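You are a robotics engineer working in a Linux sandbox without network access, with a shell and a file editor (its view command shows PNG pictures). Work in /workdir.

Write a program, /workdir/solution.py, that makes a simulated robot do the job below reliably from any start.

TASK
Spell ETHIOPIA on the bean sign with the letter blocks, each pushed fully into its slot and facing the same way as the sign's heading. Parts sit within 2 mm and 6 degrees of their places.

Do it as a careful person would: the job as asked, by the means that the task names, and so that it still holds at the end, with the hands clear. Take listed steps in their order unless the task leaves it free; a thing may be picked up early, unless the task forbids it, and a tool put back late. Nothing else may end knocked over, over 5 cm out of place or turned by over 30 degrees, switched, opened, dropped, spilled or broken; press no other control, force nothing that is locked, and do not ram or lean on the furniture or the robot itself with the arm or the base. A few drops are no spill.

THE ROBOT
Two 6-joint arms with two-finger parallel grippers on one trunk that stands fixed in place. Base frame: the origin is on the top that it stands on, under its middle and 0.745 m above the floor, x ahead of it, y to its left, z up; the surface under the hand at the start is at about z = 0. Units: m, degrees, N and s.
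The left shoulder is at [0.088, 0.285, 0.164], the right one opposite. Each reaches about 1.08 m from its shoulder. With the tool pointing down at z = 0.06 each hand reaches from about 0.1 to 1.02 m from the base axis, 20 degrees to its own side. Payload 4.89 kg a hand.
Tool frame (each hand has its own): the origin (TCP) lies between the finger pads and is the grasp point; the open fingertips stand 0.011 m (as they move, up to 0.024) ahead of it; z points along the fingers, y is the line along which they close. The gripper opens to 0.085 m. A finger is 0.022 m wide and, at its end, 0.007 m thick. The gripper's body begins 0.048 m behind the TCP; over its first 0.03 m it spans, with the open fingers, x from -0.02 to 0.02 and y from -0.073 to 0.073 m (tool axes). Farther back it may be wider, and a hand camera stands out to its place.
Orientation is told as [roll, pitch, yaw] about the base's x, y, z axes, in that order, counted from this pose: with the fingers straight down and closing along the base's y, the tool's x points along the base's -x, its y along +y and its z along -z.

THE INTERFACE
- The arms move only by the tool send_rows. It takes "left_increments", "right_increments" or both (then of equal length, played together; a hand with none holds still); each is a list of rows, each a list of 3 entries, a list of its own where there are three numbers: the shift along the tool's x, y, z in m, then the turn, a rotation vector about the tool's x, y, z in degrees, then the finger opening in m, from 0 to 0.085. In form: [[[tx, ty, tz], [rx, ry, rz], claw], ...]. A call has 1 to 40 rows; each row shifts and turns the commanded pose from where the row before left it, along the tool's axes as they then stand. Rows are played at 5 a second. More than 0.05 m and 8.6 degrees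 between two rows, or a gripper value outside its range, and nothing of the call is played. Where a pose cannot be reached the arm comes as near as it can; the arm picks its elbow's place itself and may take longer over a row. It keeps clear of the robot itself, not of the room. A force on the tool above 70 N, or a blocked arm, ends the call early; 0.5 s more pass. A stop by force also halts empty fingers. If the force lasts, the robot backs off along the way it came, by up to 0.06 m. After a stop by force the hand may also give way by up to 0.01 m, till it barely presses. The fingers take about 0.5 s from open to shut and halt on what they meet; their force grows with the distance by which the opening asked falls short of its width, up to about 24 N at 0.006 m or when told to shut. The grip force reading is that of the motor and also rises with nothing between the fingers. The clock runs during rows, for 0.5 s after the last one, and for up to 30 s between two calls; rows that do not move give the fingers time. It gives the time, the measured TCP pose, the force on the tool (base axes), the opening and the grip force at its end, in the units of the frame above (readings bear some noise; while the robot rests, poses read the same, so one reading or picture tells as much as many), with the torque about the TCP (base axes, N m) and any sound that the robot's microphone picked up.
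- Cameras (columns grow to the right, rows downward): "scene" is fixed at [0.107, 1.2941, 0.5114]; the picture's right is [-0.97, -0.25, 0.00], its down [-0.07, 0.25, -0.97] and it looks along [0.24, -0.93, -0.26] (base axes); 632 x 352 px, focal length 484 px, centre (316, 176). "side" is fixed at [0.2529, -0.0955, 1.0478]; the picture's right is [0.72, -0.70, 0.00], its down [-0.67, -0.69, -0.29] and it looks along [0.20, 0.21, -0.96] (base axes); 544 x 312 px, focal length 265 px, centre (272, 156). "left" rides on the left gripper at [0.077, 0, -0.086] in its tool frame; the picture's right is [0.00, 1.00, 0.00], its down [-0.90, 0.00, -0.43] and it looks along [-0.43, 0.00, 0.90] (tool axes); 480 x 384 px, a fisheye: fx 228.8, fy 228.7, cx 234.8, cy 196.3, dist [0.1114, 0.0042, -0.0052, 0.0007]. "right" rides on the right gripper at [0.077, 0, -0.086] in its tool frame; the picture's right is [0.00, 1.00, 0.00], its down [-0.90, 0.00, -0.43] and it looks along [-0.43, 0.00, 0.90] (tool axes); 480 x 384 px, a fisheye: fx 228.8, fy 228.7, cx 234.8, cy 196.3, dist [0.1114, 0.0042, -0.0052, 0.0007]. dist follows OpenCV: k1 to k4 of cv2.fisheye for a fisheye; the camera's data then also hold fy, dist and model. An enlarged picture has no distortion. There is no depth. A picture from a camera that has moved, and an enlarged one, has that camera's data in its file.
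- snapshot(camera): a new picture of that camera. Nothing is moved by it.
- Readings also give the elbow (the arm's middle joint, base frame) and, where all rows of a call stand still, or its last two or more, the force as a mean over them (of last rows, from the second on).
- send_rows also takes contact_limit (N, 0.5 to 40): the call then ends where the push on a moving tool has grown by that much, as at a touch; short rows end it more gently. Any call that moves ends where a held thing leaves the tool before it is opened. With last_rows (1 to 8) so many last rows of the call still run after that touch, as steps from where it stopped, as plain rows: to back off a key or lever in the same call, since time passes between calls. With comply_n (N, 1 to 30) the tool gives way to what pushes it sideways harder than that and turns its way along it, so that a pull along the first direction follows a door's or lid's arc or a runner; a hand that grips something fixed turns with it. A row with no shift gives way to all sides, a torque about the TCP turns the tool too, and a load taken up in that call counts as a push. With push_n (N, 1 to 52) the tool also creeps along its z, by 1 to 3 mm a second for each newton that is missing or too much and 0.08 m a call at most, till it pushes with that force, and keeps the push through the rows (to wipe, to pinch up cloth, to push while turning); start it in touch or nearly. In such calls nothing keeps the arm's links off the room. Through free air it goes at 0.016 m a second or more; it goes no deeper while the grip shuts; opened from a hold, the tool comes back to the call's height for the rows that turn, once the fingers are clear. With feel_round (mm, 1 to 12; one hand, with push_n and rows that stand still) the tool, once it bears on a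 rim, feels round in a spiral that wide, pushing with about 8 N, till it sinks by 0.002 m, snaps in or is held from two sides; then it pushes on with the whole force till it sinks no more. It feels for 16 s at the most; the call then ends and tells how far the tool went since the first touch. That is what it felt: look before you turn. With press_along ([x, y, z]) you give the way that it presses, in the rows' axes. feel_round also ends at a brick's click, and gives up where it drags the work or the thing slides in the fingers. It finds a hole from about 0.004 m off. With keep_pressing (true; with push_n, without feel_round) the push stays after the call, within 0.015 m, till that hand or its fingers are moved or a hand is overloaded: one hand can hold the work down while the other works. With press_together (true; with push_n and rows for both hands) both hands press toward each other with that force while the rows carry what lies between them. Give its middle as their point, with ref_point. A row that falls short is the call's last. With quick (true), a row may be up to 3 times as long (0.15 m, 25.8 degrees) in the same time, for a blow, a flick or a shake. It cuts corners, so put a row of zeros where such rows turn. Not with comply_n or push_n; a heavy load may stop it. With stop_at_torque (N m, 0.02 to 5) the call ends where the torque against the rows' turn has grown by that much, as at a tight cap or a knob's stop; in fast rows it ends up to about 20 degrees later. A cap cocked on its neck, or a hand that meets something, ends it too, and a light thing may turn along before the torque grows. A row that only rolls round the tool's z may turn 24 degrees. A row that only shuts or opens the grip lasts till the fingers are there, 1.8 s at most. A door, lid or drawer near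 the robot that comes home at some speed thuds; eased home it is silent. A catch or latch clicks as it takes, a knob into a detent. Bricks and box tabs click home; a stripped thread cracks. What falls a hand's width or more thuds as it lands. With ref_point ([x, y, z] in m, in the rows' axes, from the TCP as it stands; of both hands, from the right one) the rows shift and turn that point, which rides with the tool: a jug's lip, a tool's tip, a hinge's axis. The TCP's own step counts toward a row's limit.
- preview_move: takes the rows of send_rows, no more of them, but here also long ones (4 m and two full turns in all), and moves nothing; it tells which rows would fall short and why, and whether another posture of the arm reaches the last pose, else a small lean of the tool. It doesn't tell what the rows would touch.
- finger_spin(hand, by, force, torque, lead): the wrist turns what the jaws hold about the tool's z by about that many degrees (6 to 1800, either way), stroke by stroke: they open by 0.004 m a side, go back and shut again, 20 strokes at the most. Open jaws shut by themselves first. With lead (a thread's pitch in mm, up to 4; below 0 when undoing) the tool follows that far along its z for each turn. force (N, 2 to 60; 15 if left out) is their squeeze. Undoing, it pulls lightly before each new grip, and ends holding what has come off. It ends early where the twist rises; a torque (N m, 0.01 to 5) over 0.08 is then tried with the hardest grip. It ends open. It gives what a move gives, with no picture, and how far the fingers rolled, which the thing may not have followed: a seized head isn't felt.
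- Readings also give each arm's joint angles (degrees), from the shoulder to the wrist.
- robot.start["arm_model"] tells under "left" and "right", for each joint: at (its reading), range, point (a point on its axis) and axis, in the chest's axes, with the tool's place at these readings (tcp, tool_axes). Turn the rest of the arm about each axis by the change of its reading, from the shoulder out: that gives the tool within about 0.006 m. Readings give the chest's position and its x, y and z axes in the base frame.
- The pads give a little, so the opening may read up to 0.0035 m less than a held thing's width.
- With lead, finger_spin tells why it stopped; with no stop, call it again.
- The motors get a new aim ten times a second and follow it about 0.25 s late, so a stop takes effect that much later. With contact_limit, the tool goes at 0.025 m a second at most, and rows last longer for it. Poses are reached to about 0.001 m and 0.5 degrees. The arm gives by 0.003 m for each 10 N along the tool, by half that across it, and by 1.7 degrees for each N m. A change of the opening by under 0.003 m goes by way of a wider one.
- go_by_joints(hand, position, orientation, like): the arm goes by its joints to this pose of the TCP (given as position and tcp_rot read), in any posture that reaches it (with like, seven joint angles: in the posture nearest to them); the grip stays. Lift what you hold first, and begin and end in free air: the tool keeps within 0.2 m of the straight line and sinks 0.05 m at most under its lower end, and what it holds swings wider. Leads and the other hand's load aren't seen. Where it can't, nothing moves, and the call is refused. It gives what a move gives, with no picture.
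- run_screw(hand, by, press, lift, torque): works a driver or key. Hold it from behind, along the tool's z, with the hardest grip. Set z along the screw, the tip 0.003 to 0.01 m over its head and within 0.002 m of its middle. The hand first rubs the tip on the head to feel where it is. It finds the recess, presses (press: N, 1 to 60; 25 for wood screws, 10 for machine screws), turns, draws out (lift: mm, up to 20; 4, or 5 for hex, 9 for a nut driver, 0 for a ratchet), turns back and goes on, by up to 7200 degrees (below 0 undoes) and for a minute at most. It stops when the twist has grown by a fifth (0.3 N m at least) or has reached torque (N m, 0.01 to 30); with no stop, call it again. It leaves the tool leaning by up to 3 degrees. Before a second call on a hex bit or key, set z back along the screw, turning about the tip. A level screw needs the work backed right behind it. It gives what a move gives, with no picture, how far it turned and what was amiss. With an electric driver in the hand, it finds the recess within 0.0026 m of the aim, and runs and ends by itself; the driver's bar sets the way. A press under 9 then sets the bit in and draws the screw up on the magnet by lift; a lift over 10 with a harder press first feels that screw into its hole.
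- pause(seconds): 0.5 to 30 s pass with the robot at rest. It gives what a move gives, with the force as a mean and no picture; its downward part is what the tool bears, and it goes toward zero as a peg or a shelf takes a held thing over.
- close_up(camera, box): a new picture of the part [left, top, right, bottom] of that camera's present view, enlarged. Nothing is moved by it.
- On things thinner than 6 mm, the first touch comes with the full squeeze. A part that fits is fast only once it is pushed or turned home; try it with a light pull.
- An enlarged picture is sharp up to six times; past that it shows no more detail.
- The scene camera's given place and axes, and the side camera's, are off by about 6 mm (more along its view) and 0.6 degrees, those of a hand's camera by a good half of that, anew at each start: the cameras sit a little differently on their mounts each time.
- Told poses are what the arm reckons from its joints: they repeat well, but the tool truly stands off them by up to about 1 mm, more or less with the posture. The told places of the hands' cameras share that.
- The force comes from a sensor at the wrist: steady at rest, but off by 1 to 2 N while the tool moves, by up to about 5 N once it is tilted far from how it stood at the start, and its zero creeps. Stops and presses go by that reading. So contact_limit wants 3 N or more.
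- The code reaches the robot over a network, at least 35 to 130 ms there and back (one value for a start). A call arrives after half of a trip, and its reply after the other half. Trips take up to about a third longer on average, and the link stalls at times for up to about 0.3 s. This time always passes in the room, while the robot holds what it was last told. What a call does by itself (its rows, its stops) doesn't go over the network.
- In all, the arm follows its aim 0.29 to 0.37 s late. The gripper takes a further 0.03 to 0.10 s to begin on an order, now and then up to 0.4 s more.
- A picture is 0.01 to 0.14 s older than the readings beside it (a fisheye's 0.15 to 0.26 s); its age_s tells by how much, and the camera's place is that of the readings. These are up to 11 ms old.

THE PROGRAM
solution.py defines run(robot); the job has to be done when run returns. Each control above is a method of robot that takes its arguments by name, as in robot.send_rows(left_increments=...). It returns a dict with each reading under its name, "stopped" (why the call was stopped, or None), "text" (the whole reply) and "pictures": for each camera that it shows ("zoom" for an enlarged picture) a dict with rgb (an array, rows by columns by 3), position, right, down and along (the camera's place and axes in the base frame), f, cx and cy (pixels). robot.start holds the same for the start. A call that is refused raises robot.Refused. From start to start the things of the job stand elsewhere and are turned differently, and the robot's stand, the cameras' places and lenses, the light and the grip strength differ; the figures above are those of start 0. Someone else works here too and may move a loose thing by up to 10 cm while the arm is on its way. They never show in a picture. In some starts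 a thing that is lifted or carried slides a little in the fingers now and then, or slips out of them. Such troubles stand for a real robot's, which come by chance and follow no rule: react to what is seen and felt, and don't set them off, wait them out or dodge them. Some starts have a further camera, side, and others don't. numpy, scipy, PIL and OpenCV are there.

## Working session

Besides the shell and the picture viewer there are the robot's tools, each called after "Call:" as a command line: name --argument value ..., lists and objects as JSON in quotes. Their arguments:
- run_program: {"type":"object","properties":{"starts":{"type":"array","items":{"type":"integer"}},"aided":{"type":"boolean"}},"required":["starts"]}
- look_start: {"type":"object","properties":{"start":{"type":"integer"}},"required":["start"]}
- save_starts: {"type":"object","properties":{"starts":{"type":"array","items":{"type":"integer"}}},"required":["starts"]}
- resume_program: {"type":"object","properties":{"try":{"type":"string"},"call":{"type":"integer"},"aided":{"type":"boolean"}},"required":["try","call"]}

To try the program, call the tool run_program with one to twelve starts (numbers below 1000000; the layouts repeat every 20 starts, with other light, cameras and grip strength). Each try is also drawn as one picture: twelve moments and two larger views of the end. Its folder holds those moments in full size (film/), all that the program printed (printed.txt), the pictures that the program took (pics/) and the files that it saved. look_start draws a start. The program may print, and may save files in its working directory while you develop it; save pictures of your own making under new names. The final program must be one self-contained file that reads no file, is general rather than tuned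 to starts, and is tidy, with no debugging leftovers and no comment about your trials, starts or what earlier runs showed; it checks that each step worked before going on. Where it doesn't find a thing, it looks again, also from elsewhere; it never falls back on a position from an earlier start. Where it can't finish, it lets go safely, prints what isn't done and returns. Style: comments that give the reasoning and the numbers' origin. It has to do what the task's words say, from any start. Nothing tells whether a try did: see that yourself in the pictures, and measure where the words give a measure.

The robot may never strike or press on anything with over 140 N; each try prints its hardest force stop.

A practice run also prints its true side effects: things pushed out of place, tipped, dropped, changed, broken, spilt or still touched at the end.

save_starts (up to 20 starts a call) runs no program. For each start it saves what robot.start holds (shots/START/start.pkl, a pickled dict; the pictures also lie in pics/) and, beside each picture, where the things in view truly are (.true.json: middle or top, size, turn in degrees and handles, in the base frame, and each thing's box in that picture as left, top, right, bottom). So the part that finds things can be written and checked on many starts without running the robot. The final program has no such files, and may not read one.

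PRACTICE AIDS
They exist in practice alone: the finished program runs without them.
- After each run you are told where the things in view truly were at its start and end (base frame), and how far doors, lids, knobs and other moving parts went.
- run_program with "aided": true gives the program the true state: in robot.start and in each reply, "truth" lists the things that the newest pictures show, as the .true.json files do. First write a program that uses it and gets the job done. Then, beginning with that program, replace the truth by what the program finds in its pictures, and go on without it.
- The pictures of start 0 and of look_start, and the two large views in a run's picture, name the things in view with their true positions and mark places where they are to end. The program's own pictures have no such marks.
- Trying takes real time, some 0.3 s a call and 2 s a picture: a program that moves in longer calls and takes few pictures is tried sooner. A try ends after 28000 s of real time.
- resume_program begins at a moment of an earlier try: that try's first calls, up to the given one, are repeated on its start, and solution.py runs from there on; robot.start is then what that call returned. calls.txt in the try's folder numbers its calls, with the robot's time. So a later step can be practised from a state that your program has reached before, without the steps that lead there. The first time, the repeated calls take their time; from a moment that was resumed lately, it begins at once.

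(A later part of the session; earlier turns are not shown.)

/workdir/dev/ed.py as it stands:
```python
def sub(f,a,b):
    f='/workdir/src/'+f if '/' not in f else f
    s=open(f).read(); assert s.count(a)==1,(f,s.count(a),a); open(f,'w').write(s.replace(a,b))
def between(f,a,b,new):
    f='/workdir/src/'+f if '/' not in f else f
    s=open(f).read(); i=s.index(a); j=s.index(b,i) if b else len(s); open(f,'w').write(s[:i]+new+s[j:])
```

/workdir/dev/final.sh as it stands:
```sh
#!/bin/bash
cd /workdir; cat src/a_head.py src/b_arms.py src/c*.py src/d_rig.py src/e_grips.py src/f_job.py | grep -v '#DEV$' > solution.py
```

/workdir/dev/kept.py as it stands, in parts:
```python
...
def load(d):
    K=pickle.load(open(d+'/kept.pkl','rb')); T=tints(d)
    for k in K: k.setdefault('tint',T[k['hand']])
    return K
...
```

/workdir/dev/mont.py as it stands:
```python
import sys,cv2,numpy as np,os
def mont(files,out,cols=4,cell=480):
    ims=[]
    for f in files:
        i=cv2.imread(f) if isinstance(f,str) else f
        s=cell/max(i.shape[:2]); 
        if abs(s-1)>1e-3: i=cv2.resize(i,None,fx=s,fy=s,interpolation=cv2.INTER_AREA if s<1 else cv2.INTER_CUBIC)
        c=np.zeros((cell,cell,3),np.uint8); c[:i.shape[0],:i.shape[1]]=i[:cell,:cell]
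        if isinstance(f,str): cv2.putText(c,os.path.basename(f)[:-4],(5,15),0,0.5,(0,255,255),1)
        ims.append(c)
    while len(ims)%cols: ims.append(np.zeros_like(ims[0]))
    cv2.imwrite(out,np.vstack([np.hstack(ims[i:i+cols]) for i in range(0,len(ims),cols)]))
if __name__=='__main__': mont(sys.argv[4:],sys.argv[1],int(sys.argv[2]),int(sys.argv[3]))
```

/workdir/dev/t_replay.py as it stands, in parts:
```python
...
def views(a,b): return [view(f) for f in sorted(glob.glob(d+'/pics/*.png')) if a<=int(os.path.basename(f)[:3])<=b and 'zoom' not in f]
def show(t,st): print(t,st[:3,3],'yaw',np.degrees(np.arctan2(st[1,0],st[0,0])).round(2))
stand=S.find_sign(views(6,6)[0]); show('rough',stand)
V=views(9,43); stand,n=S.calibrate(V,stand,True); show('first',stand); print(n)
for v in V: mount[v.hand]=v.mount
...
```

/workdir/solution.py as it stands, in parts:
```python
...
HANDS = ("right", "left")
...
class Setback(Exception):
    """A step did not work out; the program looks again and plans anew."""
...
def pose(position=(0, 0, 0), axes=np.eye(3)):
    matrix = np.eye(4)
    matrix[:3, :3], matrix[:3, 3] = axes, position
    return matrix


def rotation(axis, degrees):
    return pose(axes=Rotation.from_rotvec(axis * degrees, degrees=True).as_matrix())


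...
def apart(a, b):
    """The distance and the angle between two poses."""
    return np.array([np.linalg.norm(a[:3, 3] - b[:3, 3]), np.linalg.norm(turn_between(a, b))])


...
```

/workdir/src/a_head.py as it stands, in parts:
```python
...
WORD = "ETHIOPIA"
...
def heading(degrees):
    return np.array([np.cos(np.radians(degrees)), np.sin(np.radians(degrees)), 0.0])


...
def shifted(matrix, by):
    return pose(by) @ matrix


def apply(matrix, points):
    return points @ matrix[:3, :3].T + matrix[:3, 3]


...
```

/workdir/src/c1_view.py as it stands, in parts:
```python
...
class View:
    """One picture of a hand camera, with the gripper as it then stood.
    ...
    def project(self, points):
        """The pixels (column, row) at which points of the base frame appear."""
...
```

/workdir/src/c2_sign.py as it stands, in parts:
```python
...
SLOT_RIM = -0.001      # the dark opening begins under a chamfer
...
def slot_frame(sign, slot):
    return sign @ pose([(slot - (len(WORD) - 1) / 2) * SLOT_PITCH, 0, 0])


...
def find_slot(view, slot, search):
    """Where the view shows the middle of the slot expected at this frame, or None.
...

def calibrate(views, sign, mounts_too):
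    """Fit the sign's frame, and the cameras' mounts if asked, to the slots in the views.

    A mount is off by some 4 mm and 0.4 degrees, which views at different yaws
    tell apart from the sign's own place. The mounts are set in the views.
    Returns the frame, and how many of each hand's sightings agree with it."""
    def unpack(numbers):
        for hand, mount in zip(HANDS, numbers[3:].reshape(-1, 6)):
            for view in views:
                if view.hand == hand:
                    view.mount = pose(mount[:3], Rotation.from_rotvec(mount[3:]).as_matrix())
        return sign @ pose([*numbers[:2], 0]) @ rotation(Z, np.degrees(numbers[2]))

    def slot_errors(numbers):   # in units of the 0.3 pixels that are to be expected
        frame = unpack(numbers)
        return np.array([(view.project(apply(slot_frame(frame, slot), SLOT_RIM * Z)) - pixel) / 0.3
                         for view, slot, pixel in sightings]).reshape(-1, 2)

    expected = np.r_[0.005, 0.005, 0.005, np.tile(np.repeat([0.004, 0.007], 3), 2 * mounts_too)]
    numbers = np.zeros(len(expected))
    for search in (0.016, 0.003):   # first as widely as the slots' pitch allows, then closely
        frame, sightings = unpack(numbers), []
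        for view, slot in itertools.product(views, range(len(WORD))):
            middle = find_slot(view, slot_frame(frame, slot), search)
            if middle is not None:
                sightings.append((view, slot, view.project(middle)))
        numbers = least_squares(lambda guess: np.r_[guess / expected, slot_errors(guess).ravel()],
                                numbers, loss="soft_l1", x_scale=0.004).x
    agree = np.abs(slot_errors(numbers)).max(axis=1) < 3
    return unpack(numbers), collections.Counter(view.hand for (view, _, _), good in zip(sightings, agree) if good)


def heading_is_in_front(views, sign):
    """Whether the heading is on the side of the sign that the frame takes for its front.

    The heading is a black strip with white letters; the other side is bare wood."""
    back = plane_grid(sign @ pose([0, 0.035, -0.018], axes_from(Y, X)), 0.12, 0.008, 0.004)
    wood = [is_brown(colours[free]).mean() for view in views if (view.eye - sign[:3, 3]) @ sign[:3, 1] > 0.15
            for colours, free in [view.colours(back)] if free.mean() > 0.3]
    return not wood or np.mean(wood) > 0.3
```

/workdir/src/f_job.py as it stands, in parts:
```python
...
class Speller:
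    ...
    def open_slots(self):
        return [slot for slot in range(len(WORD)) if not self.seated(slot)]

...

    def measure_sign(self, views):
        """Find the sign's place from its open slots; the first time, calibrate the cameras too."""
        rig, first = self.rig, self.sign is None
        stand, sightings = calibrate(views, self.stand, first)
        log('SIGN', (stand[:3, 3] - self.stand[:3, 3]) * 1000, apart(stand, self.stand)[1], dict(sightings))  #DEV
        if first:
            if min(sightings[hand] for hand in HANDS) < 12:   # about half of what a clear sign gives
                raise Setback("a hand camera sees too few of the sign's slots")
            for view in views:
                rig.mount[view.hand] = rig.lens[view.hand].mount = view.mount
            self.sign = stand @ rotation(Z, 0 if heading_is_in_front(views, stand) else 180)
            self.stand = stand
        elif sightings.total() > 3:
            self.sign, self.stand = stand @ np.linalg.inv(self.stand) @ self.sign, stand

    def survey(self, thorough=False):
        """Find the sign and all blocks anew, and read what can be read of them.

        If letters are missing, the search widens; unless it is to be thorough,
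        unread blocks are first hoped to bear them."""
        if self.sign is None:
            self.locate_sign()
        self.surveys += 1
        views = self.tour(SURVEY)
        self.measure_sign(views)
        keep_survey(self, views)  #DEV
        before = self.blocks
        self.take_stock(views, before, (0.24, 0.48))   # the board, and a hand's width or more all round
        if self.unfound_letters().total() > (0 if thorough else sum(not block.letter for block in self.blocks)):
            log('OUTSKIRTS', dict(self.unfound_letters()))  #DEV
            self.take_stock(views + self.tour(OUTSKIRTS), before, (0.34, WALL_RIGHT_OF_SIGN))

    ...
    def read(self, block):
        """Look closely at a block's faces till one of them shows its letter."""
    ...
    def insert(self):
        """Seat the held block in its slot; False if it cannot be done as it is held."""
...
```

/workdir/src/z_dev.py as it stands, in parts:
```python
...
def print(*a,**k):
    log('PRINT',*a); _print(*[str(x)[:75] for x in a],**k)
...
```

```bash
cd /workdir; ls runs | sed 's/_start.*//' | uniq -c | tr '\n' ' '; echo; grep -h "Looking again" runs/01[0-6]*/printed.txt | sed 's/row [0-9]*//; s/block [A-Z?]/block X/' | cut -c1-70 | sort | uniq -c | sort -rn; echo; grep -l "not where it was" runs/*/printed.txt; echo; grep -H "SIGN" runs/01[0-5]*/dev.txt | awk -F: '{c[$1]++; if (c[$1]>1) print}' | cut -c1-150 | head -70
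```

```text
      1 002       1 003       1 004       6 005       1 006      12 007       2 008       1 009       8 010       8 011       6 012       6 013      10 014      10 015      10 016 
      7 Looking again: there is no free way for the left arm
      7 Looking again: stopped in  (left hand): the held thing left the tool; 
      5 Looking again: the held block is not to be made out
      4 Looking again: the left fingers are 0 mm apart, not 16
      4 Looking again: stopped in  (right hand): the held thing left the tool;
      3 Looking again: the block X is not where it was
      3 Looking again: stopped in  (right hand): the arm was blocked; the comm
      3 Looking again: stopped in  (right hand): the arm was blocked (forearm 
      2 Looking again: the right fingers met something on their way to a block
      1 Looking again: there is no free way for the right arm
      1 Looking again: the right fingers are 21 mm apart, not 16
      1 Looking again: the left fingers are 0 mm apart, not 36
      1 Looking again: the block cannot be taken as it now lies in the other h
      1 Looking again: the block  is not where it was
      1 Looking again: the T does not go into its slot
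      1 Looking again: the O does not go into its slot
      1 Looking again: the I does not go into its slot
      1 Looking again: the H does not go into its slot

runs/010_start39/printed.txt
runs/010_start4/printed.txt
runs/013_start17/printed.txt
runs/015_start50/printed.txt

runs/011_start16/dev.txt: 183.4 #97 SIGN [0.17 -0.27 0.00] 0.0350 {'left': 18, 'right': 19}
runs/011_start16/dev.txt: 382.3 #217 SIGN [0.0062 0.43 0.00] 0.0005 {'left': 7, 'right': 6}
runs/011_start16/dev.txt: 526.6 #298 SIGN [-0.0181 -0.0490 0.00] 0.0121 {'left': 8, 'right': 5}
runs/011_start16/dev.txt: 676.3 #371 SIGN [-0.32 0.21 0.00] 0.15 {'left': 4, 'right': 2}
runs/011_start21/dev.txt: 289.8 #180 SIGN [0.0395 -0.25 0.00] 0.0091 {'left': 1, 'right': 6}
runs/011_start8/dev.txt: 371.2 #224 SIGN [0.21 -0.39 0.00] 0.0460 {'left': 12, 'right': 13}
runs/012_start14/dev.txt: 238.9 #141 SIGN [0.0133 -0.09 0.00] 0.0383 {'left': 7, 'right': 10}
runs/012_start14/dev.txt: 359.6 #199 SIGN [0.07 0.24 0.00] 0.11 {'left': 8, 'right': 9}
runs/012_start14/dev.txt: 457.5 #249 SIGN [-0.10 -0.26 0.00] 0.09 {'right': 12, 'left': 8}
runs/012_start14/dev.txt: 546.4 #294 SIGN [0.05 0.0373 0.00] 0.0325 {'left': 8, 'right': 10}
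runs/012_start14/dev.txt: 647.6 #345 SIGN [-0.0201 0.15 0.00] 0.06 {'left': 9, 'right': 10}
runs/012_start14/dev.txt: 717.8 #383 SIGN [-0.09 -0.23 0.00] 0.0225 {'right': 11, 'left': 6}
runs/012_start14/dev.txt: 790.0 #421 SIGN [0.11 0.08 0.00] 0.0032 {'left': 7, 'right': 9}
runs/012_start16/dev.txt: 268.3 #151 SIGN [0.20 -0.23 0.00] 0.0353 {'left': 11, 'right': 12}
runs/012_start16/dev.txt: 383.8 #208 SIGN [-0.08 0.11 0.00] 0.0395 {'right': 11, 'left': 14}
runs/012_start16/dev.txt: 501.1 #263 SIGN [0.09 -0.07 0.00] 0.0284 {'left': 10, 'right': 9}
runs/012_start16/dev.txt: 605.8 #313 SIGN [-0.21 0.26 0.00] 0.0471 {'right': 9, 'left': 10}
runs/012_start16/dev.txt: 724.1 #370 SIGN [0.19 -0.13 0.00] 0.09 {'right': 12, 'left': 14}
runs/012_start16/dev.txt: 803.1 #407 SIGN [-0.0062 0.0011 0.00] 0.07 {'left': 11, 'right': 12}
runs/012_start16/dev.txt: 887.2 #449 SIGN [0.23 -0.0052 0.00] 0.07 {'right': 10, 'left': 13}
runs/012_start3/dev.txt: 270.7 #154 SIGN [0.15 -0.15 0.00] 0.0402 {'right': 9, 'left': 13}
runs/012_start3/dev.txt: 364.9 #202 SIGN [-0.23 0.24 0.00] 0.0429 {'left': 12, 'right': 10}
runs/012_start3/dev.txt: 458.5 #251 SIGN [0.05 0.0391 0.00] 0.07 {'right': 14, 'left': 14}
runs/012_start3/dev.txt: 563.9 #303 SIGN [0.10 -0.06 0.00] 0.0270 {'left': 13, 'right': 10}
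runs/012_start3/dev.txt: 656.6 #350 SIGN [-0.22 0.06 0.00] 0.05 {'right': 11, 'left': 13}
runs/012_start3/dev.txt: 741.2 #393 SIGN [0.13 -0.13 0.00] 0.0291 {'left': 13, 'right': 10}
runs/012_start3/dev.txt: 835.6 #440 SIGN [0.08 0.08 0.00] 0.0283 {'right': 9, 'left': 12}
runs/012_start6/dev.txt: 259.4 #144 SIGN [0.14 -0.14 0.00] 0.0265 {'left': 8, 'right': 11}
runs/012_start6/dev.txt: 367.8 #199 SIGN [0.0094 0.08 0.00] 0.06 {'right': 8, 'left': 12}
runs/012_start6/dev.txt: 454.1 #244 SIGN [0.0400 0.06 0.00] 0.0418 {'left': 10, 'right': 12}
runs/012_start6/dev.txt: 539.4 #287 SIGN [-0.08 -0.18 0.00] 0.0494 {'left': 10, 'right': 10}
runs/012_start6/dev.txt: 607.3 #325 SIGN [0.08 0.20 0.00] 0.09 {'right': 10, 'left': 12}
runs/012_start6/dev.txt: 675.1 #363 SIGN [-0.0384 -0.17 0.00] 0.0196 {'left': 10, 'right': 11}
runs/012_start6/dev.txt: 743.5 #401 SIGN [0.0329 -0.0165 0.00] 0.0134 {'right': 8, 'left': 11}
runs/012_start8/dev.txt: 223.9 #145 SIGN [0.23 -0.14 0.00] 0.0258 {'left': 12, 'right': 13}
runs/012_start8/dev.txt: 335.2 #202 SIGN [-0.27 -0.0372 0.00] 0.05 {'right': 11, 'left': 14}
runs/012_start8/dev.txt: 424.0 #247 SIGN [0.22 0.16 0.00] 0.07 {'left': 13, 'right': 14}
runs/012_start8/dev.txt: 514.7 #290 SIGN [0.0389 -0.13 0.00] 0.0499 {'right': 12, 'left': 12}
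runs/012_start8/dev.txt: 585.9 #328 SIGN [-0.09 -0.0103 0.00] 0.0037 {'left': 14, 'right': 11}
runs/012_start8/dev.txt: 658.0 #366 SIGN [0.0472 -0.0047 0.00] 0.0063 {'right': 13, 'left': 11}
runs/012_start8/dev.txt: 730.2 #404 SIGN [-0.0017 -0.0253 0.00] 0.0170 {'left': 13, 'right': 11}
runs/012_start9/dev.txt: 243.1 #148 SIGN [0.20 -0.12 0.00] 0.0080 {'left': 7, 'right': 14}
runs/012_start9/dev.txt: 350.2 #205 SIGN [0.0463 0.0484 0.00] 0.0103 {'right': 11, 'left': 10}
runs/012_start9/dev.txt: 448.7 #258 SIGN [-0.09 0.06 0.00] 0.06 {'left': 10, 'right': 14}
runs/012_start9/dev.txt: 519.7 #296 SIGN [-0.06 -0.22 0.00] 0.11 {'right': 11, 'left': 8}
runs/012_start9/dev.txt: 591.5 #334 SIGN [-0.06 0.33 0.00] 0.10 {'left': 11, 'right': 11}
runs/012_start9/dev.txt: 662.0 #372 SIGN [0.08 -0.29 0.00] 0.0141 {'right': 12, 'left': 7}
runs/012_start9/dev.txt: 734.2 #410 SIGN [0.09 0.16 0.00] 0.0311 {'left': 9, 'right': 11}
runs/013_start0/dev.txt: 283.0 #142 SIGN [-0.10 -0.0193 0.00] 0.0044 {'left': 12, 'right': 10}
runs/013_start14/dev.txt: 294.2 #146 SIGN [0.0497 -0.20 0.00] 0.0352 {'left': 13, 'right': 14}
runs/013_start15/dev.txt: 265.3 #139 SIGN [-0.0157 -0.0376 0.00] 0.0371 {'left': 12, 'right': 8}
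runs/013_start15/dev.txt: 460.3 #228 SIGN [0.15 0.49 0.00] 0.0231 {'right': 12, 'left': 15}
runs/013_start17/dev.txt: 289.2 #143 SIGN [0.09 -0.0400 0.00] 0.0133 {'right': 8, 'left': 13}
runs/013_start17/dev.txt: 517.4 #234 SIGN [-0.17 0.25 0.00] 0.0428 {'right': 7, 'left': 11}
runs/013_start17/dev.txt: 671.2 #287 SIGN [0.24 -0.12 0.00] 0.0391 {'right': 5, 'left': 10}
runs/013_start17/dev.txt: 828.9 #339 SIGN [-0.28 0.16 0.00] 0.13 {'right': 4, 'left': 10}
runs/013_start2/dev.txt: 283.2 #145 SIGN [0.0409 -0.0008 0.00] 0.0193 {'left': 11, 'right': 14}
runs/013_start9/dev.txt: 260.0 #146 SIGN [0.14 -0.0441 0.00] 0.0381 {'left': 12, 'right': 11}
runs/013_start9/dev.txt: 561.9 #300 SIGN [-0.0327 -0.11 0.00] 0.0003 {'right': 1, 'left': 3}
runs/014_start44/dev.txt: 151.1 #73 SIGN [-0.06 0.06 0.00] 0.0413 {'right': 21, 'left': 25}
runs/015_start43/dev.txt: 184.4 #95 SIGN [-0.0202 0.20 0.00] 0.0269 {'left': 22, 'right': 17}
runs/015_start50/dev.txt: 313.6 #177 SIGN [0.19 -0.21 0.00] 0.0228 {'left': 3, 'right': 4}
runs/015_start59/dev.txt: 242.4 #129 SIGN [0.09 0.0187 0.00] 0.0194 {'left': 11, 'right': 10}
runs/015_start59/dev.txt: 509.8 #269 SIGN [-0.22 0.07 0.00] 0.0014 {'left': 2, 'right': 1}
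```

```bash
cd /workdir; cat > /tmp/moved.py <<'E'
import pickle,glob,numpy as np
for d in sorted(glob.glob('runs/01[0-5]_*')):
    try: c=pickle.load(open(d+'/calls.pkl','rb'))
    except Exception: continue
    lay=int(d.split('start')[1])
    last={}; out=[]
    for i,(n,k,r) in enumerate(c):
        tr=r.get('truth') or []
        hands=[np.array(r[h+'_position']) for h in('left','right') if h+'_position' in r]
        for t in tr:
            nm=t['name']
            if ' i ' in nm: continue
            p=np.array(t['centre'])
            if nm in last:
                q,j=last[nm]
                if np.linalg.norm(p-q)>(0.004 if 'letter' in nm else 0.001):
                    # did a hand come near q between j and i?
                    near=min([np.linalg.norm(np.array(x[2][h+'_position'])-q) for x in c[max(0,j-1):i+1] for h in('left','right') if h+'_position' in x[2]] or [9])
                    if (near>0.05 and q[2]<0.1) or 'letter' not in nm: out.append((nm,j,i,q.round(3).tolist(),p.round(3).tolist(),round(near,3)))
            last[nm]=(p,i)
    for o in out: print(d,*o)
E
python3 /tmp/moved.py | cut -c1-170 | head -60
```

```text
runs/010_start2 bean sign 85 86 [0.225, 0.075, 0.035] [0.223, 0.075, 0.035] 0.171
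runs/010_start23 bean sign 173 174 [0.175, 0.075, 0.035] [0.174, 0.075, 0.035] 0.129
runs/010_start38 bean sign 71 72 [0.225, 0.075, 0.035] [0.225, 0.074, 0.035] 0.076
runs/010_start4 letter a block 164 165 [0.174, -0.076, 0.074] [0.174, -0.08, 0.077] 0.079
runs/010_start4 bean sign 167 168 [0.175, 0.075, 0.035] [0.174, 0.075, 0.035] 0.128
runs/012_start14 letter h block 258 259 [0.519, 0.281, 0.008] [0.534, 0.347, 0.008] 0.068
runs/012_start14 letter h block 260 261 [0.534, 0.347, 0.008] [0.539, 0.37, 0.008] 0.093
runs/012_start14 letter c block 311 312 [0.404, -0.086, 0.045] [0.415, -0.086, 0.047] 0.159
runs/012_start16 letter p block 111 112 [0.295, 0.297, 0.041] [0.284, 0.334, 0.02] 0.105
runs/012_start16 letter o block 158 159 [0.302, 0.097, 0.024] [0.301, 0.097, 0.02] 0.174
runs/012_start16 letter o block 277 278 [0.309, 0.034, 0.031] [0.296, 0.031, 0.02] 0.055
runs/012_start3 letter h block 169 170 [0.245, -0.029, 0.02] [0.253, -0.001, 0.02] 0.068
runs/012_start3 letter o block 209 210 [0.173, 0.053, 0.075] [0.168, 0.054, 0.077] 0.055
runs/012_start3 bean sign 209 210 [0.175, 0.075, 0.035] [0.174, 0.075, 0.036] 0.092
runs/012_start3 letter o block 210 211 [0.168, 0.054, 0.077] [0.175, 0.053, 0.074] 0.057
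runs/012_start3 bean sign 210 211 [0.174, 0.075, 0.036] [0.175, 0.075, 0.035] 0.092
runs/012_start8 letter k block 171 172 [0.254, 0.136, 0.045] [0.25, 0.137, 0.046] 0.152
runs/012_start9 letter a block 211 212 [0.433, 0.206, 0.032] [0.463, 0.204, 0.02] 0.173
runs/013_start15 letter e block 105 106 [0.455, -0.291, 0.041] [0.458, -0.336, 0.021] 0.182
runs/013_start15 letter t block 105 106 [0.447, -0.234, 0.041] [0.45, -0.248, 0.02] 0.159
runs/013_start15 letter h block 174 175 [0.275, 0.04, 0.074] [0.274, 0.04, 0.138] 0.057
runs/013_start15 bean sign 184 185 [0.275, -0.025, 0.035] [0.275, -0.024, 0.035] 0.1
runs/013_start15 letter h block 185 186 [0.277, 0.038, 0.076] [0.277, 0.037, 0.141] 0.055
runs/013_start15 letter h block 193 194 [0.275, 0.044, 0.084] [0.275, 0.046, 0.147] 0.055
runs/013_start15 letter h block 196 197 [0.477, -0.001, 0.037] [0.501, -0.001, 0.018] 0.055
runs/013_start17 letter e block 254 255 [0.399, -0.185, 0.008] [0.455, -0.148, 0.008] 0.067
runs/013_start17 letter e block 255 256 [0.455, -0.148, 0.008] [0.47, -0.138, 0.008] 0.098
runs/013_start9 letter o block 107 108 [0.36, 0.055, 0.041] [0.337, 0.092, 0.03] 0.16
```

```bash
cd /workdir; python3 - <<'E'
import sys; sys.path.insert(0,'dev')
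from ed import *
sub('c2_sign.py','''def calibrate(views, sign, mounts_too):
    """Fit the sign's frame, and the cameras' mounts if asked, to the slots in the views.
''','''def slot_sightings(views, sign, slots, search):
    """The view, the slot and the pixel of each sighting of these slots near their places."""
    found = [(view, slot, find_slot(view, slot_frame(sign, slot), search)) for view in views for slot in slots]
    return [(view, slot, view.project(middle)) for view, slot, middle in found if middle is not None]


def calibrate(views, sign, slots, mounts_too):
    """Fit the sign's frame, and the cameras' mounts if asked, to these slots in the views.
''')
sub('c2_sign.py','''        frame, sightings = unpack(numbers), []
        for view, slot in itertools.product(views, range(len(WORD))):
            middle = find_slot(view, slot_frame(frame, slot), search)
            if middle is not None:
                sightings.append((view, slot, view.project(middle)))
''','''        sightings = slot_sightings(views, unpack(numbers), slots, search)
''')
sub('f_job.py','''        rig, first = self.rig, self.sign is None
        stand, sightings = calibrate(views, self.stand, first)
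''','''        rig, first, slots = self.rig, self.sign is None, self.open_slots()
        stand, sightings = calibrate(views, self.stand, slots, first)
''')
sub('f_job.py','''        elif sightings.total() > 3:
''','''        # A shadow can pass for a slot, and one such swings a fit to a few slots by degrees.
        # So the sign counts as moved only if its slots show far more often at the new place.
        elif sightings.total() > 3 + 2 * len(slot_sightings(views, self.stand, slots, 0.002)):
''')
E
dev/final.sh; cat dev/t_surv.py | head -40
cat > dev/t_remeasure.py <<'E'
import sys,pickle,glob,cv2,numpy as np
from multiprocessing import Pool
sys.path.insert(0,'/workdir'); import solution as S
def mk(v):
    p=dict(v['pic'],rgb=cv2.imdecode(v['png'],1))
    x=S.View(v['hand'],p,v['tool'],0.085,v['mount'],v['tint']); x.fingers=v['fingers']; x.blockers=v['blockers']; return x
def job(f):
    out=[]
    rng=np.random.default_rng(1)
    for k,s in enumerate(pickle.load(open(f,'rb'))):
        if k==0: continue
        V=[mk(v) for v in s['views']][:14]; st=s['stand']
        slots=[i for i in range(8) if not any('letter' in t['name'] and np.linalg.norm(np.array(t['centre'])-S.apply(S.slot_frame(st,i),0.017*S.Z))<0.004 for t in s['truth'])]
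        row=[]
        for off in (0,0.003,0.006,0.011):
            old=S.shifted(st,off*S.heading(rng.uniform(0,360)))
            new,n=S.calibrate(V,old,slots,False); m=len(S.slot_sightings(V,old,slots,0.002))
            take=n.total()>3+2*m; res=new if take else old
            err=max(np.linalg.norm(S.slot_frame(res,i)[:3,3]-S.slot_frame(st,i)[:3,3]) for i in (0,7))
            row.append(f"{n.total():2d}/{m:2d}{'*' if take else ' '}{err*1000:4.1f}")
        out.append(f"{f.split('/')[1]:12s} {k} open {len(slots)}  "+' | '.join(row))
    return out
if __name__=='__main__':
    with Pool(4) as p:
        for o in p.imap(job,sorted(glob.glob('runs/01[2-5]*/surveys.pkl'))):
            for l in o: print(l,flush=True)
E
nproc; timeout 560 python3 dev/t_remeasure.py
```

```text
"""Level detection on all saved surveys; caches blocks."""
import sys,time; sys.path.insert(0,'/workdir/dev')
from surv import *
from multiprocessing import Pool
import os; TF=S.top_faces
def one(a):
    d,i=a; s=load(d)[i]; vs=[view(k) for k in s['views']]; fx=S.placed(s['stand'],S.FIXTURES); t0=time.process_time()
    cf=f"/tmp/guess_{d.split('/')[-1]}_{i}.pkl"
    if not os.path.exists(cf): pickle.dump(TF(vs,S.apply(s['stand'],0.1*S.Y),(0.24,0.48),S.RESTING,0.3),open(cf,'wb'))
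    S.top_faces=lambda *a: pickle.load(open(cf,'rb'))
    bl=S.find_blocks(vs,S.apply(s['stand'],0.1*S.Y),(0.24,0.48),fx)
    return [b.frame for b in bl],time.process_time()-t0,S.find_blocks.notes
def match(s,frames):
    tr=[t for t in s['truth'] if 'letter' in t['name']]; u=[]
    for t in tr:
        if not any(x['name']==t['name'] and np.linalg.norm(np.subtract(x['centre'],t['centre']))<0.003 for x in u): u.append(t)
    miss,bad,used=[],[],set()
    for t in u:
        es=[np.linalg.norm(S.apply(f,-0.006*S.Z)-t['centre']) for f in frames]; j=int(np.argmin(es))
        rel=S.apply(np.linalg.inv(s['stand']),np.array(t['centre']))
        tl=np.degrees(np.arccos(np.clip(frames[j][2,2],-1,1)))
        if es[j]>0.016: miss.append(f"{t['name'][7]}({rel[0]:.3f},{rel[1]:.3f},{t['centre'][2]:.3f}) tilt {t['tilt']}")
        else:
            used.add(j)
            if es[j]>0.002 or abs(tl-t['tilt'])>4: bad.append(f"{t['name'][7]}({rel[0]:.3f},{rel[1]:.3f},{t['centre'][2]:.3f}) tilt {t['tilt']} vs {tl:.0f} err {es[j]*1000:.0f}")
    ghosts=[np.round(S.apply(np.linalg.inv(s['stand']),f[:3,3])+[0,0,S.SIGN_TOP],3).tolist() for j,f in enumerate(frames) if j not in used]
    return miss,bad,ghosts
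if __name__=='__main__':
    jobs=[(d,i) for d in sorted(glob.glob(sys.argv[1])) for i in range(len(load(d))) if len(sys.argv)<3 or str(i) in sys.argv[2]]
    res=Pool(2).map(one,jobs,1); pickle.dump(dict(zip(jobs,res)),open('/tmp/found.pkl','wb'))
    for (d,i),(fr,t,notes) in zip(jobs,res):
        m,b,g=match(load(d)[i],fr); print(d[-11:],i,len(fr),f'{t:.1f}s',len(notes),'MISS' if m else '',*m,'BAD' if b else '',*b,'GHOST' if g else '',*g)
2
012_start14  1 open 5  18/19  0.0 | 18/20  3.0 | 17/ 3* 0.0 | 17/ 0* 0.0
012_start14  2 open 5  18/17  0.0 | 17/16  3.0 | 18/ 1* 0.1 | 18/ 0* 0.0
012_start14  3 open 5  20/22  0.0 | 20/23  3.0 | 20/ 0* 0.0 | 20/ 0* 0.0
012_start14  4 open 5  18/20  0.0 | 18/20  3.0 | 18/ 0* 0.0 | 18/ 0* 0.0
012_start14  5 open 5  19/20  0.0 | 19/20  3.0 | 19/ 0* 0.0 | 19/ 0* 0.0
012_start14  6 open 5  17/18  0.0 | 17/17  3.0 | 17/ 0* 0.0 | 17/ 0* 0.0
012_start14  7 open 5  16/17  0.0 | 16/16  3.0 | 16/ 0* 0.0 | 16/ 0* 0.0
012_start16  1 open 5  23/23  0.0 | 23/23  3.0 | 23/ 3* 0.0 | 23/ 0* 0.0
012_start16  2 open 5  25/25  0.0 | 25/25  3.0 | 25/ 1* 0.0 | 25/ 0* 0.0
012_start16  3 open 5  19/22  0.0 | 19/20  3.0 | 19/ 3* 0.0 | 20/ 0* 0.0
012_start16  4 open 5  19/20  0.0 | 19/19  3.0 | 19/ 0* 0.0 | 19/ 0* 0.0
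012_start16  5 open 5  26/26  0.0 | 26/26  3.0 | 26/ 0* 0.0 | 26/ 0* 0.0
012_start16  6 open 5  23/23  0.0 | 23/23  3.0 | 23/ 1* 0.0 | 23/ 0* 0.0
012_start16  7 open 5  23/23  0.0 | 23/23  3.0 | 23/ 0* 0.0 | 23/ 0* 0.0
012_start3   1 open 5  22/23  0.0 | 22/23  3.0 | 22/ 7* 0.0 | 22/ 0* 0.0
012_start3   2 open 5  22/22  0.0 | 22/22  3.0 | 22/ 1* 0.0 | 22/ 0* 0.0
012_start3   3 open 5  28/28  0.0 | 28/28  3.0 | 28/ 0* 0.0 | 28/ 0* 0.0
012_start3   4 open 5  23/23  0.0 | 23/24  3.0 | 23/ 1* 0.0 | 23/ 0* 0.0
012_start3   5 open 5  24/24  0.0 | 24/22  3.0 | 24/ 1* 0.0 | 24/ 0* 0.0
012_start3   6 open 5  23/23  0.0 | 23/23  3.0 | 23/ 0* 0.0 | 23/ 0* 0.0
012_start3   7 open 5  21/21  0.0 | 21/21  3.0 | 21/ 0* 0.0 | 21/ 0* 0.0
012_start6   1 open 5  19/19  0.0 | 19/20  3.0 | 19/ 2* 0.0 | 19/ 0* 0.0
012_start6   2 open 5  20/20  0.0 | 20/19  3.0 | 20/ 0* 0.0 | 20/ 0* 0.0
012_start6   3 open 5  22/22  0.0 | 22/22  3.0 | 22/ 0* 0.0 | 22/ 0* 0.0
012_start6   4 open 5  20/20  0.0 | 20/20  3.0 | 20/ 1* 0.0 | 20/ 0* 0.0
012_start6   5 open 5  22/22  0.0 | 22/22  3.0 | 22/ 0* 0.0 | 22/ 0* 0.0
012_start6   6 open 5  21/21  0.0 | 21/20  3.0 | 21/ 0* 0.0 | 21/ 0* 0.0
012_start6   7 open 5  19/19  0.0 | 19/19  3.0 | 19/ 0* 0.0 | 19/ 0* 0.0
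012_start8   1 open 5  25/25  0.0 | 25/25  3.0 | 25/ 4* 0.0 | 25/ 0* 0.0
012_start8   2 open 5  25/25  0.0 | 25/25  3.0 | 25/ 1* 0.0 | 25/ 0* 0.0
012_start8   3 open 5  27/27  0.0 | 27/27  3.0 | 27/ 0* 0.0 | 27/ 0* 0.0
012_start8   4 open 5  24/24  0.0 | 24/24  3.0 | 24/ 0* 0.0 | 24/ 0* 0.0
012_start8   5 open 5  25/25  0.0 | 25/25  3.0 | 25/ 0* 0.0 | 25/ 0* 0.0
012_start8   6 open 5  24/24  0.0 | 24/23  3.0 | 24/ 0* 0.0 | 24/ 0* 0.0
012_start8   7 open 5  24/24  0.0 | 24/24  3.0 | 24/ 0* 0.0 | 24/ 0* 0.0
012_start9   1 open 5  21/21  0.0 | 21/22  3.0 | 21/ 2* 0.0 | 21/ 0* 0.0
012_start9   2 open 5  21/21  0.0 | 21/21  3.0 | 21/ 0* 0.0 | 21/ 0* 0.0
012_start9   3 open 5  24/24  0.0 | 24/24  3.0 | 24/ 0* 0.0 | 24/ 0* 0.0
012_start9   4 open 5  19/20  0.0 | 19/19  3.0 | 19/ 1* 0.0 | 19/ 0* 0.1
012_start9   5 open 5  22/22  0.0 | 22/22  3.0 | 22/ 3* 0.0 | 22/ 0* 0.0
012_start9   6 open 5  19/19  0.0 | 19/18  3.0 | 18/ 0* 0.0 | 19/ 0* 0.0
012_start9   7 open 5  20/20  0.0 | 20/20  3.0 | 20/ 0* 0.0 | 20/ 0* 0.0
013_start0   1 open 5  22/22  0.0 | 22/22  3.0 | 22/ 1* 0.0 | 22/ 0* 0.0
013_start14  1 open 5  27/27  0.0 | 27/27  3.0 | 27/ 9* 0.0 | 27/ 0* 0.0
013_start15  1 open 5  20/20  0.0 | 20/20  3.0 | 20/ 4* 0.0 | 20/ 0* 0.0
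013_start15  2 open 5  27/27  0.0 | 27/27  3.0 | 27/ 0* 0.0 | 27/ 0* 0.0
013_start17  1 open 5  21/21  0.0 | 21/21  3.0 | 21/ 3* 0.0 | 21/ 0* 0.0
013_start17  2 open 3  18/18  0.0 | 18/17  3.0 | 18/ 1* 0.0 | 18/ 0* 0.1
013_start17  3 open 3  15/15  0.0 | 15/15  3.0 | 15/ 0* 0.0 | 15/ 0* 0.0
013_start17  4 open 3  14/14  0.0 | 14/14  3.0 | 14/ 1* 0.1 | 14/ 0* 0.1
013_start2   1 open 5  25/25  0.0 | 25/25  3.0 | 25/ 5* 0.0 | 25/ 0* 0.0
013_start9   1 open 5  23/23  0.0 | 23/23  3.0 | 23/ 4* 0.0 | 23/ 0* 0.0
013_start9   2 open 1   4/ 4  0.0 |  4/ 4  3.0 |  4/ 0* 0.1 |  4/ 0* 0.2
014_start44  1 open 8  46/46  0.0 | 46/46  3.0 | 46/12* 0.0 | 46/ 0* 0.0
015_start43  1 open 7  39/39  0.0 | 39/39  3.0 | 39/12* 0.0 | 39/ 0* 0.0
015_start50  1 open 2   7/ 7  0.0 |  7/ 7  3.0 |  7/ 1* 0.0 |  7/ 0* 0.0
015_start59  1 open 5  21/21  0.0 | 21/22  3.0 | 21/ 3* 0.0 | 21/ 0* 0.0
015_start59  2 open 1   3/ 3  0.0 |  3/ 3  3.0 |  3/ 0  6.0 |  3/ 0 11.0
```

```bash
cd /workdir; sed -i 's/slots,0.002))/slots,0.001))/; s/(0,0.003,0.006,0.011)/(0,0.002,0.003,0.004)/; s/Pool(4)/Pool(2)/; s/01\[2-5\]/01[3-5]/' dev/t_remeasure.py; timeout 560 python3 dev/t_remeasure.py
```

```text
013_start0   1 open 5  22/22  0.0 | 22/22  2.0 | 22/22  3.0 | 22/ 2* 0.0
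013_start14  1 open 5  27/27  0.0 | 27/27  2.0 | 27/27  3.0 | 27/ 8* 0.0
013_start15  1 open 5  20/20  0.0 | 20/20  2.0 | 20/21  3.0 | 20/ 3* 0.0
013_start15  2 open 5  27/27  0.0 | 27/27  2.0 | 27/25  3.0 | 27/15  4.0
013_start17  1 open 5  21/21  0.0 | 21/21  2.0 | 21/19  3.0 | 21/ 5* 0.0
013_start17  2 open 3  18/18  0.0 | 18/17  2.0 | 18/16  3.0 | 18/10  4.0
013_start17  3 open 3  15/15  0.0 | 15/15  2.0 | 15/10  3.0 | 15/ 8  4.0
013_start17  4 open 3  14/14  0.0 | 14/14  2.0 | 14/12  3.0 | 14/ 4* 0.1
013_start2   1 open 5  25/25  0.0 | 25/25  2.0 | 25/24  3.0 | 25/ 5* 0.0
013_start9   1 open 5  23/23  0.0 | 23/23  2.0 | 23/23  3.0 | 23/ 8* 0.0
013_start9   2 open 1   4/ 4  0.0 |  4/ 4  2.0 |  4/ 4  3.0 |  4/ 4  4.0
014_start44  1 open 8  46/46  0.0 | 46/46  2.0 | 46/46  3.0 | 46/14* 0.0
015_start43  1 open 7  39/39  0.0 | 39/39  2.0 | 39/40  3.0 | 39/15* 0.0
015_start50  1 open 2   7/ 7  0.0 |  7/ 7  2.0 |  7/ 5  3.0 |  7/ 2  4.0
015_start59  1 open 5  21/21  0.0 | 21/22  2.0 | 21/21  3.0 | 21/ 4* 0.0
015_start59  2 open 1   3/ 3  0.0 |  3/ 3  2.0 |  3/ 2  3.0 |  3/ 3  4.0
```

```bash
cd /workdir; python3 - <<'E'
import sys; sys.path.insert(0,'dev')
from ed import *
between('c2_sign.py','def calibrate(','def heading_is_in_front','''def slot_errors(sightings, sign):
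    """How far the sightings lie from this sign's slots, in units of the 0.3 pixels to be expected."""
    return np.array([(view.project(apply(slot_frame(sign, slot), SLOT_RIM * Z)) - pixel) / 0.3
                     for view, slot, pixel in sightings]).reshape(-1, 2)


def confirmations(views, sign, slots):
    """How often each hand sees one of these slots just where this sign has it."""
    sightings = slot_sightings(views, sign, slots, 0.003)
    return collections.Counter(view.hand for (view, _, _), error in zip(sightings, slot_errors(sightings, sign))
                               if np.abs(error).max() < 3)


def calibrate(views, sign, slots, mounts_too):
    """The sign's frame that fits these slots in the views; the cameras' mounts are fitted too if asked.

    A mount is off by some 4 mm and 0.4 degrees, which views at different yaws
    tell apart from the sign's own place. The mounts are set in the views."""
    def unpack(numbers):
        for hand, mount in zip(HANDS, numbers[3:].reshape(-1, 6)):
            for view in views:
                if view.hand == hand:
                    view.mount = pose(mount[:3], Rotation.from_rotvec(mount[3:]).as_matrix())
        return sign @ pose([*numbers[:2], 0]) @ rotation(Z, np.degrees(numbers[2]))

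    expected = np.r_[0.005, 0.005, 0.005, np.tile(np.repeat([0.004, 0.007], 3), 2 * mounts_too)]
    numbers = np.zeros(len(expected))
    for search in (0.016, 0.003):   # first as widely as the slots' pitch allows, then closely
        sightings = slot_sightings(views, unpack(numbers), slots, search)
        numbers = least_squares(lambda guess: np.r_[guess / expected, slot_errors(sightings, unpack(guess)).ravel()],
                                numbers, loss="soft_l1", x_scale=0.004).x
    return unpack(numbers)


''')
between('f_job.py','    def measure_sign','    def survey(','''    def measure_sign(self, views):
        """Find the sign's place from its open slots; the first time, calibrate the cameras too."""
        rig, first, slots = self.rig, self.sign is None, self.open_slots()
        stand = calibrate(views, self.stand, slots, first)
        confirmed = confirmations(views, stand, slots)
        log('SIGN', (stand[:3, 3] - self.stand[:3, 3]) * 1000, apart(stand, self.stand)[1], dict(confirmed))  #DEV
        if first:
            if min(confirmed[hand] for hand in HANDS) < 12:   # about half of what a clear sign gives
                raise Setback("a hand camera sees too few of the sign's slots")
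            for view in views:
                rig.mount[view.hand] = rig.lens[view.hand].mount = view.mount
            self.sign = stand @ rotation(Z, 0 if heading_is_in_front(views, stand) else 180)
            self.stand = stand
        # A shadow can pass for a slot, and so swing a fit to a few slots by degrees. Hence
        # the sign counts as moved only if its slots show far more often at the new place.
        elif confirmed.total() > 2 + 2 * confirmations(views, self.stand, slots).total():
            self.sign, self.stand = stand @ np.linalg.inv(self.stand) @ self.sign, stand

''')
sub('dev/t_remeasure.py','''new,n=S.calibrate(V,old,slots,False); m=len(S.slot_sightings(V,old,slots,0.001))''','''new=S.calibrate(V,old,slots,False); n=S.confirmations(V,new,slots); m=S.confirmations(V,old,slots).total()''')
sub('dev/t_remeasure.py','n.total()>3+2*m','n.total()>2+2*m')
sub('dev/t_remeasure.py','(0,0.002,0.003,0.004)','(0,0.001,0.002,0.004,0.012)')
s=open('dev/t_replay.py').read()
s=s[:s.index('V=views(9,43)')]+'''V=views(9,43); stand=S.calibrate(V,stand,range(8),True); show('first',stand); print(S.confirmations(V,stand,range(8)))
for v in V: mount[v.hand]=v.mount
for a,b,slots in ((229,258,[6,7]),(229,258,range(8)),(309,337,range(8)),(389,417,range(8))):
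    V=views(a,b); new=S.calibrate(V,stand,slots,False); show(f'{a}',new); print(S.confirmations(V,new,slots).total(),'old',S.confirmations(V,stand,slots).total())
'''
open('dev/t_replay.py','w').write(s)
E
dev/final.sh; awk 'length>120' solution.py | wc -l; python3 dev/t_replay.py runs/016_start100; timeout 500 python3 dev/t_remeasure.py
```

```text
0
rough [0.2754 0.0258 0.057 ] yaw -90.0
first [0.2762 0.0246 0.057 ] yaw -90.05
Counter({'left': 25, 'right': 23})
229 [0.2762 0.0246 0.057 ] yaw -90.05
5 old 5
229 [0.2827 0.0244 0.057 ] yaw -92.7
3 old 5
309 [0.2766 0.0248 0.057 ] yaw -90.1
10 old 10
389 [0.2765 0.0247 0.057 ] yaw -90.07
15 old 16
013_start0   1 open 5  22/22  0.0 | 22/ 8* 0.0 | 22/ 1* 0.0 | 22/ 0* 0.0 | 22/ 0* 0.0
013_start14  1 open 5  27/27  0.0 | 27/12* 0.0 | 27/ 0* 0.0 | 27/ 0* 0.0 | 27/ 0* 0.0
013_start15  1 open 5  20/20  0.0 | 20/ 8* 0.0 | 20/ 1* 0.0 | 20/ 0* 0.0 | 20/ 0* 0.0
013_start15  2 open 5  27/27  0.0 | 27/19  1.0 | 27/ 0* 0.0 | 27/ 0* 0.0 | 27/ 0* 0.0
013_start17  1 open 5  21/21  0.0 | 21/ 7* 0.0 | 21/ 0* 0.0 | 21/ 0* 0.0 | 21/ 0* 0.0
013_start17  2 open 3  18/18  0.0 | 18/11  1.0 | 18/ 0* 0.0 | 18/ 0* 0.1 | 18/ 0* 0.0
013_start17  3 open 3  15/15  0.0 | 15/ 7  1.0 | 15/ 0* 0.0 | 15/ 0* 0.0 | 15/ 0* 0.0
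013_start17  4 open 3  14/14  0.0 | 14/ 9  1.0 | 14/ 0* 0.1 | 14/ 0* 0.1 | 14/ 0* 0.1
013_start2   1 open 5  25/25  0.0 | 25/13  1.0 | 25/ 2* 0.0 | 25/ 0* 0.0 | 25/ 0* 0.0
013_start9   1 open 5  23/23  0.0 | 23/11  1.0 | 23/ 0* 0.0 | 23/ 0* 0.0 | 23/ 0* 0.0
013_start9   2 open 1   4/ 4  0.0 |  4/ 3  1.0 |  4/ 0* 0.1 |  4/ 0* 0.1 |  4/ 0* 0.2
014_start44  1 open 8  46/46  0.0 | 46/24  1.0 | 46/ 3* 0.0 | 46/ 0* 0.0 | 46/ 0* 0.0
015_start43  1 open 7  39/39  0.0 | 39/23  1.0 | 39/ 2* 0.0 | 39/ 0* 0.0 | 39/ 0* 0.0
015_start50  1 open 2   7/ 7  0.0 |  7/ 4  1.0 |  7/ 0* 0.0 |  7/ 0* 0.0 |  7/ 0* 0.0
015_start59  1 open 5  21/21  0.0 | 21/10  1.0 | 21/ 0* 0.0 | 21/ 0* 0.0 | 21/ 0* 0.0
015_start59  2 open 1   3/ 3  0.0 |  3/ 2  1.0 |  3/ 0* 0.3 |  3/ 0* 0.3 |  3/ 0* 0.3
```

```bash
cd /workdir; for s in 102 103 108; do echo $s; ls runs/016_start$s/pics | grep png | sed 's/.png//' | tr '\n' ' '; echo; done
```

```text
102
000_left 000_right 000_scene 000_side 006_right 009_right 011_right 014_right 016_right 019_right 021_right 024_right 028_left 030_left 033_left 035_left 038_left 040_left 043_left 046_zoom 049_zoom 057_zoom 058_zoom 068_zoom 071_zoom 079_zoom 080_zoom 089_zoom 093_zoom 100_zoom 101_zoom 110_zoom 113_zoom 120_zoom 121_zoom 130_zoom 134_zoom 140_zoom 141_zoom 150_zoom 152_zoom 160_left 163_left 165_left 167_left 169_left 171_left 174_left 177_right 179_right 181_right 184_right 186_right 188_right 190_right 193_zoom 199_zoom 200_zoom 210_zoom 213_zoom 220_zoom 221_zoom 229_zoom 233_zoom 239_zoom 241_zoom 250_zoom 251_zoom 260_zoom 263_zoom 266_zoom 269_zoom 272_zoom 275_zoom 278_zoom 282_zoom 285_zoom 
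103
000_left 000_right 000_scene 000_side 006_right 009_right 011_right 014_right 016_right 019_right 021_right 024_right 028_left 030_left 033_left 035_left 038_left 040_left 043_left 046_zoom 050_zoom 054_zoom 057_zoom 064_zoom 065_zoom 075_zoom 079_zoom 086_zoom 087_zoom 097_zoom 100_zoom 107_zoom 108_zoom 117_zoom 121_zoom 128_zoom 129_zoom 138_zoom 143_zoom 149_zoom 150_zoom 159_zoom 162_zoom 169_zoom 170_zoom 179_zoom 183_zoom 192_right 194_right 196_right 198_right 200_right 202_right 205_right 208_left 210_left 212_left 214_left 217_left 219_left 221_left 224_zoom 230_zoom 232_zoom 241_zoom 242_zoom 251_zoom 255_zoom 262_zoom 264_zoom 265_zoom 268_zoom 277_zoom 278_zoom 286_zoom 289_zoom 292_zoom 296_zoom 299_zoom 302_zoom 305_zoom 308_zoom 311_zoom 
108
000_left 000_right 000_scene 000_side 006_right 009_right 011_right 014_right 016_right 019_right 021_right 024_right 028_left 030_left 033_left 035_left 038_left 040_left 043_left 046_zoom 049_zoom 057_zoom 058_zoom 068_zoom 071_zoom 079_zoom 080_zoom 089_zoom 092_zoom 099_zoom 100_zoom 109_zoom 113_zoom 120_zoom 121_zoom 130_zoom 132_zoom 140_left 142_left 145_left 147_left 149_left 151_left 154_left 157_right 159_right 162_right 164_right 166_right 168_right 170_right 173_zoom 182_right 184_right 186_right 188_right 190_right 192_right 195_right 198_left 200_left 202_left 204_left 207_left 209_left 211_left 214_zoom 220_zoom 221_zoom 230_zoom 233_zoom 239_zoom 240_zoom 249_zoom 252_zoom 258_zoom 259_zoom 268_zoom 272_zoom 279_zoom 281_zoom 282_zoom 284_zoom 293_zoom 294_zoom 302_zoom 305_zoom 308_zoom 312_zoom 315_zoom 318_zoom 321_zoom 324_zoom 327_zoom 
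```

```bash
cd /workdir/runs; python3 ../dev/mont.py /tmp/m.png 4 380 016_start102/pics/{152_zoom,163_left,193_zoom,199_zoom}.png 016_start108/pics/{132_zoom,142_left,173_zoom,184_right}.png 016_start103/pics/{183_zoom,194_right,224_zoom}.png 016_start108/pics/214_zoom.png; for s in 102:128:140 108:110:122 108:146:156 103:155:166; do IFS=: read a b c <<<$s; sed -n "${b},${c}p" 016_start$a/calls.txt | tr '\n' ';'; echo; done
```

```text
128 229.7 s close_up;129 230.8 s send_rows;130 233.0 s send_rows;131 234.1 s send_rows;132 235.8 s send_rows;133 236.9 s send_rows;134 242.1 s send_rows;135 242.2 s snapshot;136 245.7 s send_rows;137 245.8 s snapshot;138 247.9 s send_rows;139 248.0 s snapshot;140 251.6 s send_rows;
110 210.4 s send_rows;111 212.6 s send_rows;112 213.8 s send_rows;113 215.8 s send_rows;114 217.0 s send_rows;115 222.2 s send_rows;116 222.4 s snapshot;117 226.0 s send_rows;118 226.1 s snapshot;119 228.3 s send_rows;120 228.5 s snapshot;121 232.1 s send_rows;122 232.2 s snapshot;
146 302.2 s send_rows;147 304.4 s send_rows;148 305.7 s send_rows;149 307.5 s send_rows;150 310.2 s send_rows;151 311.4 s send_rows;152 318.6 s send_rows;153 318.8 s snapshot;154 322.4 s send_rows;155 322.5 s snapshot;156 324.8 s send_rows;
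155 284.3 s send_rows;156 285.4 s send_rows;157 287.5 s send_rows;158 288.6 s send_rows;159 289.7 s send_rows;160 298.1 s send_rows;161 298.1 s snapshot;162 301.7 s send_rows;163 301.7 s snapshot;164 303.8 s send_rows;165 303.9 s snapshot;166 307.4 s send_rows;
```

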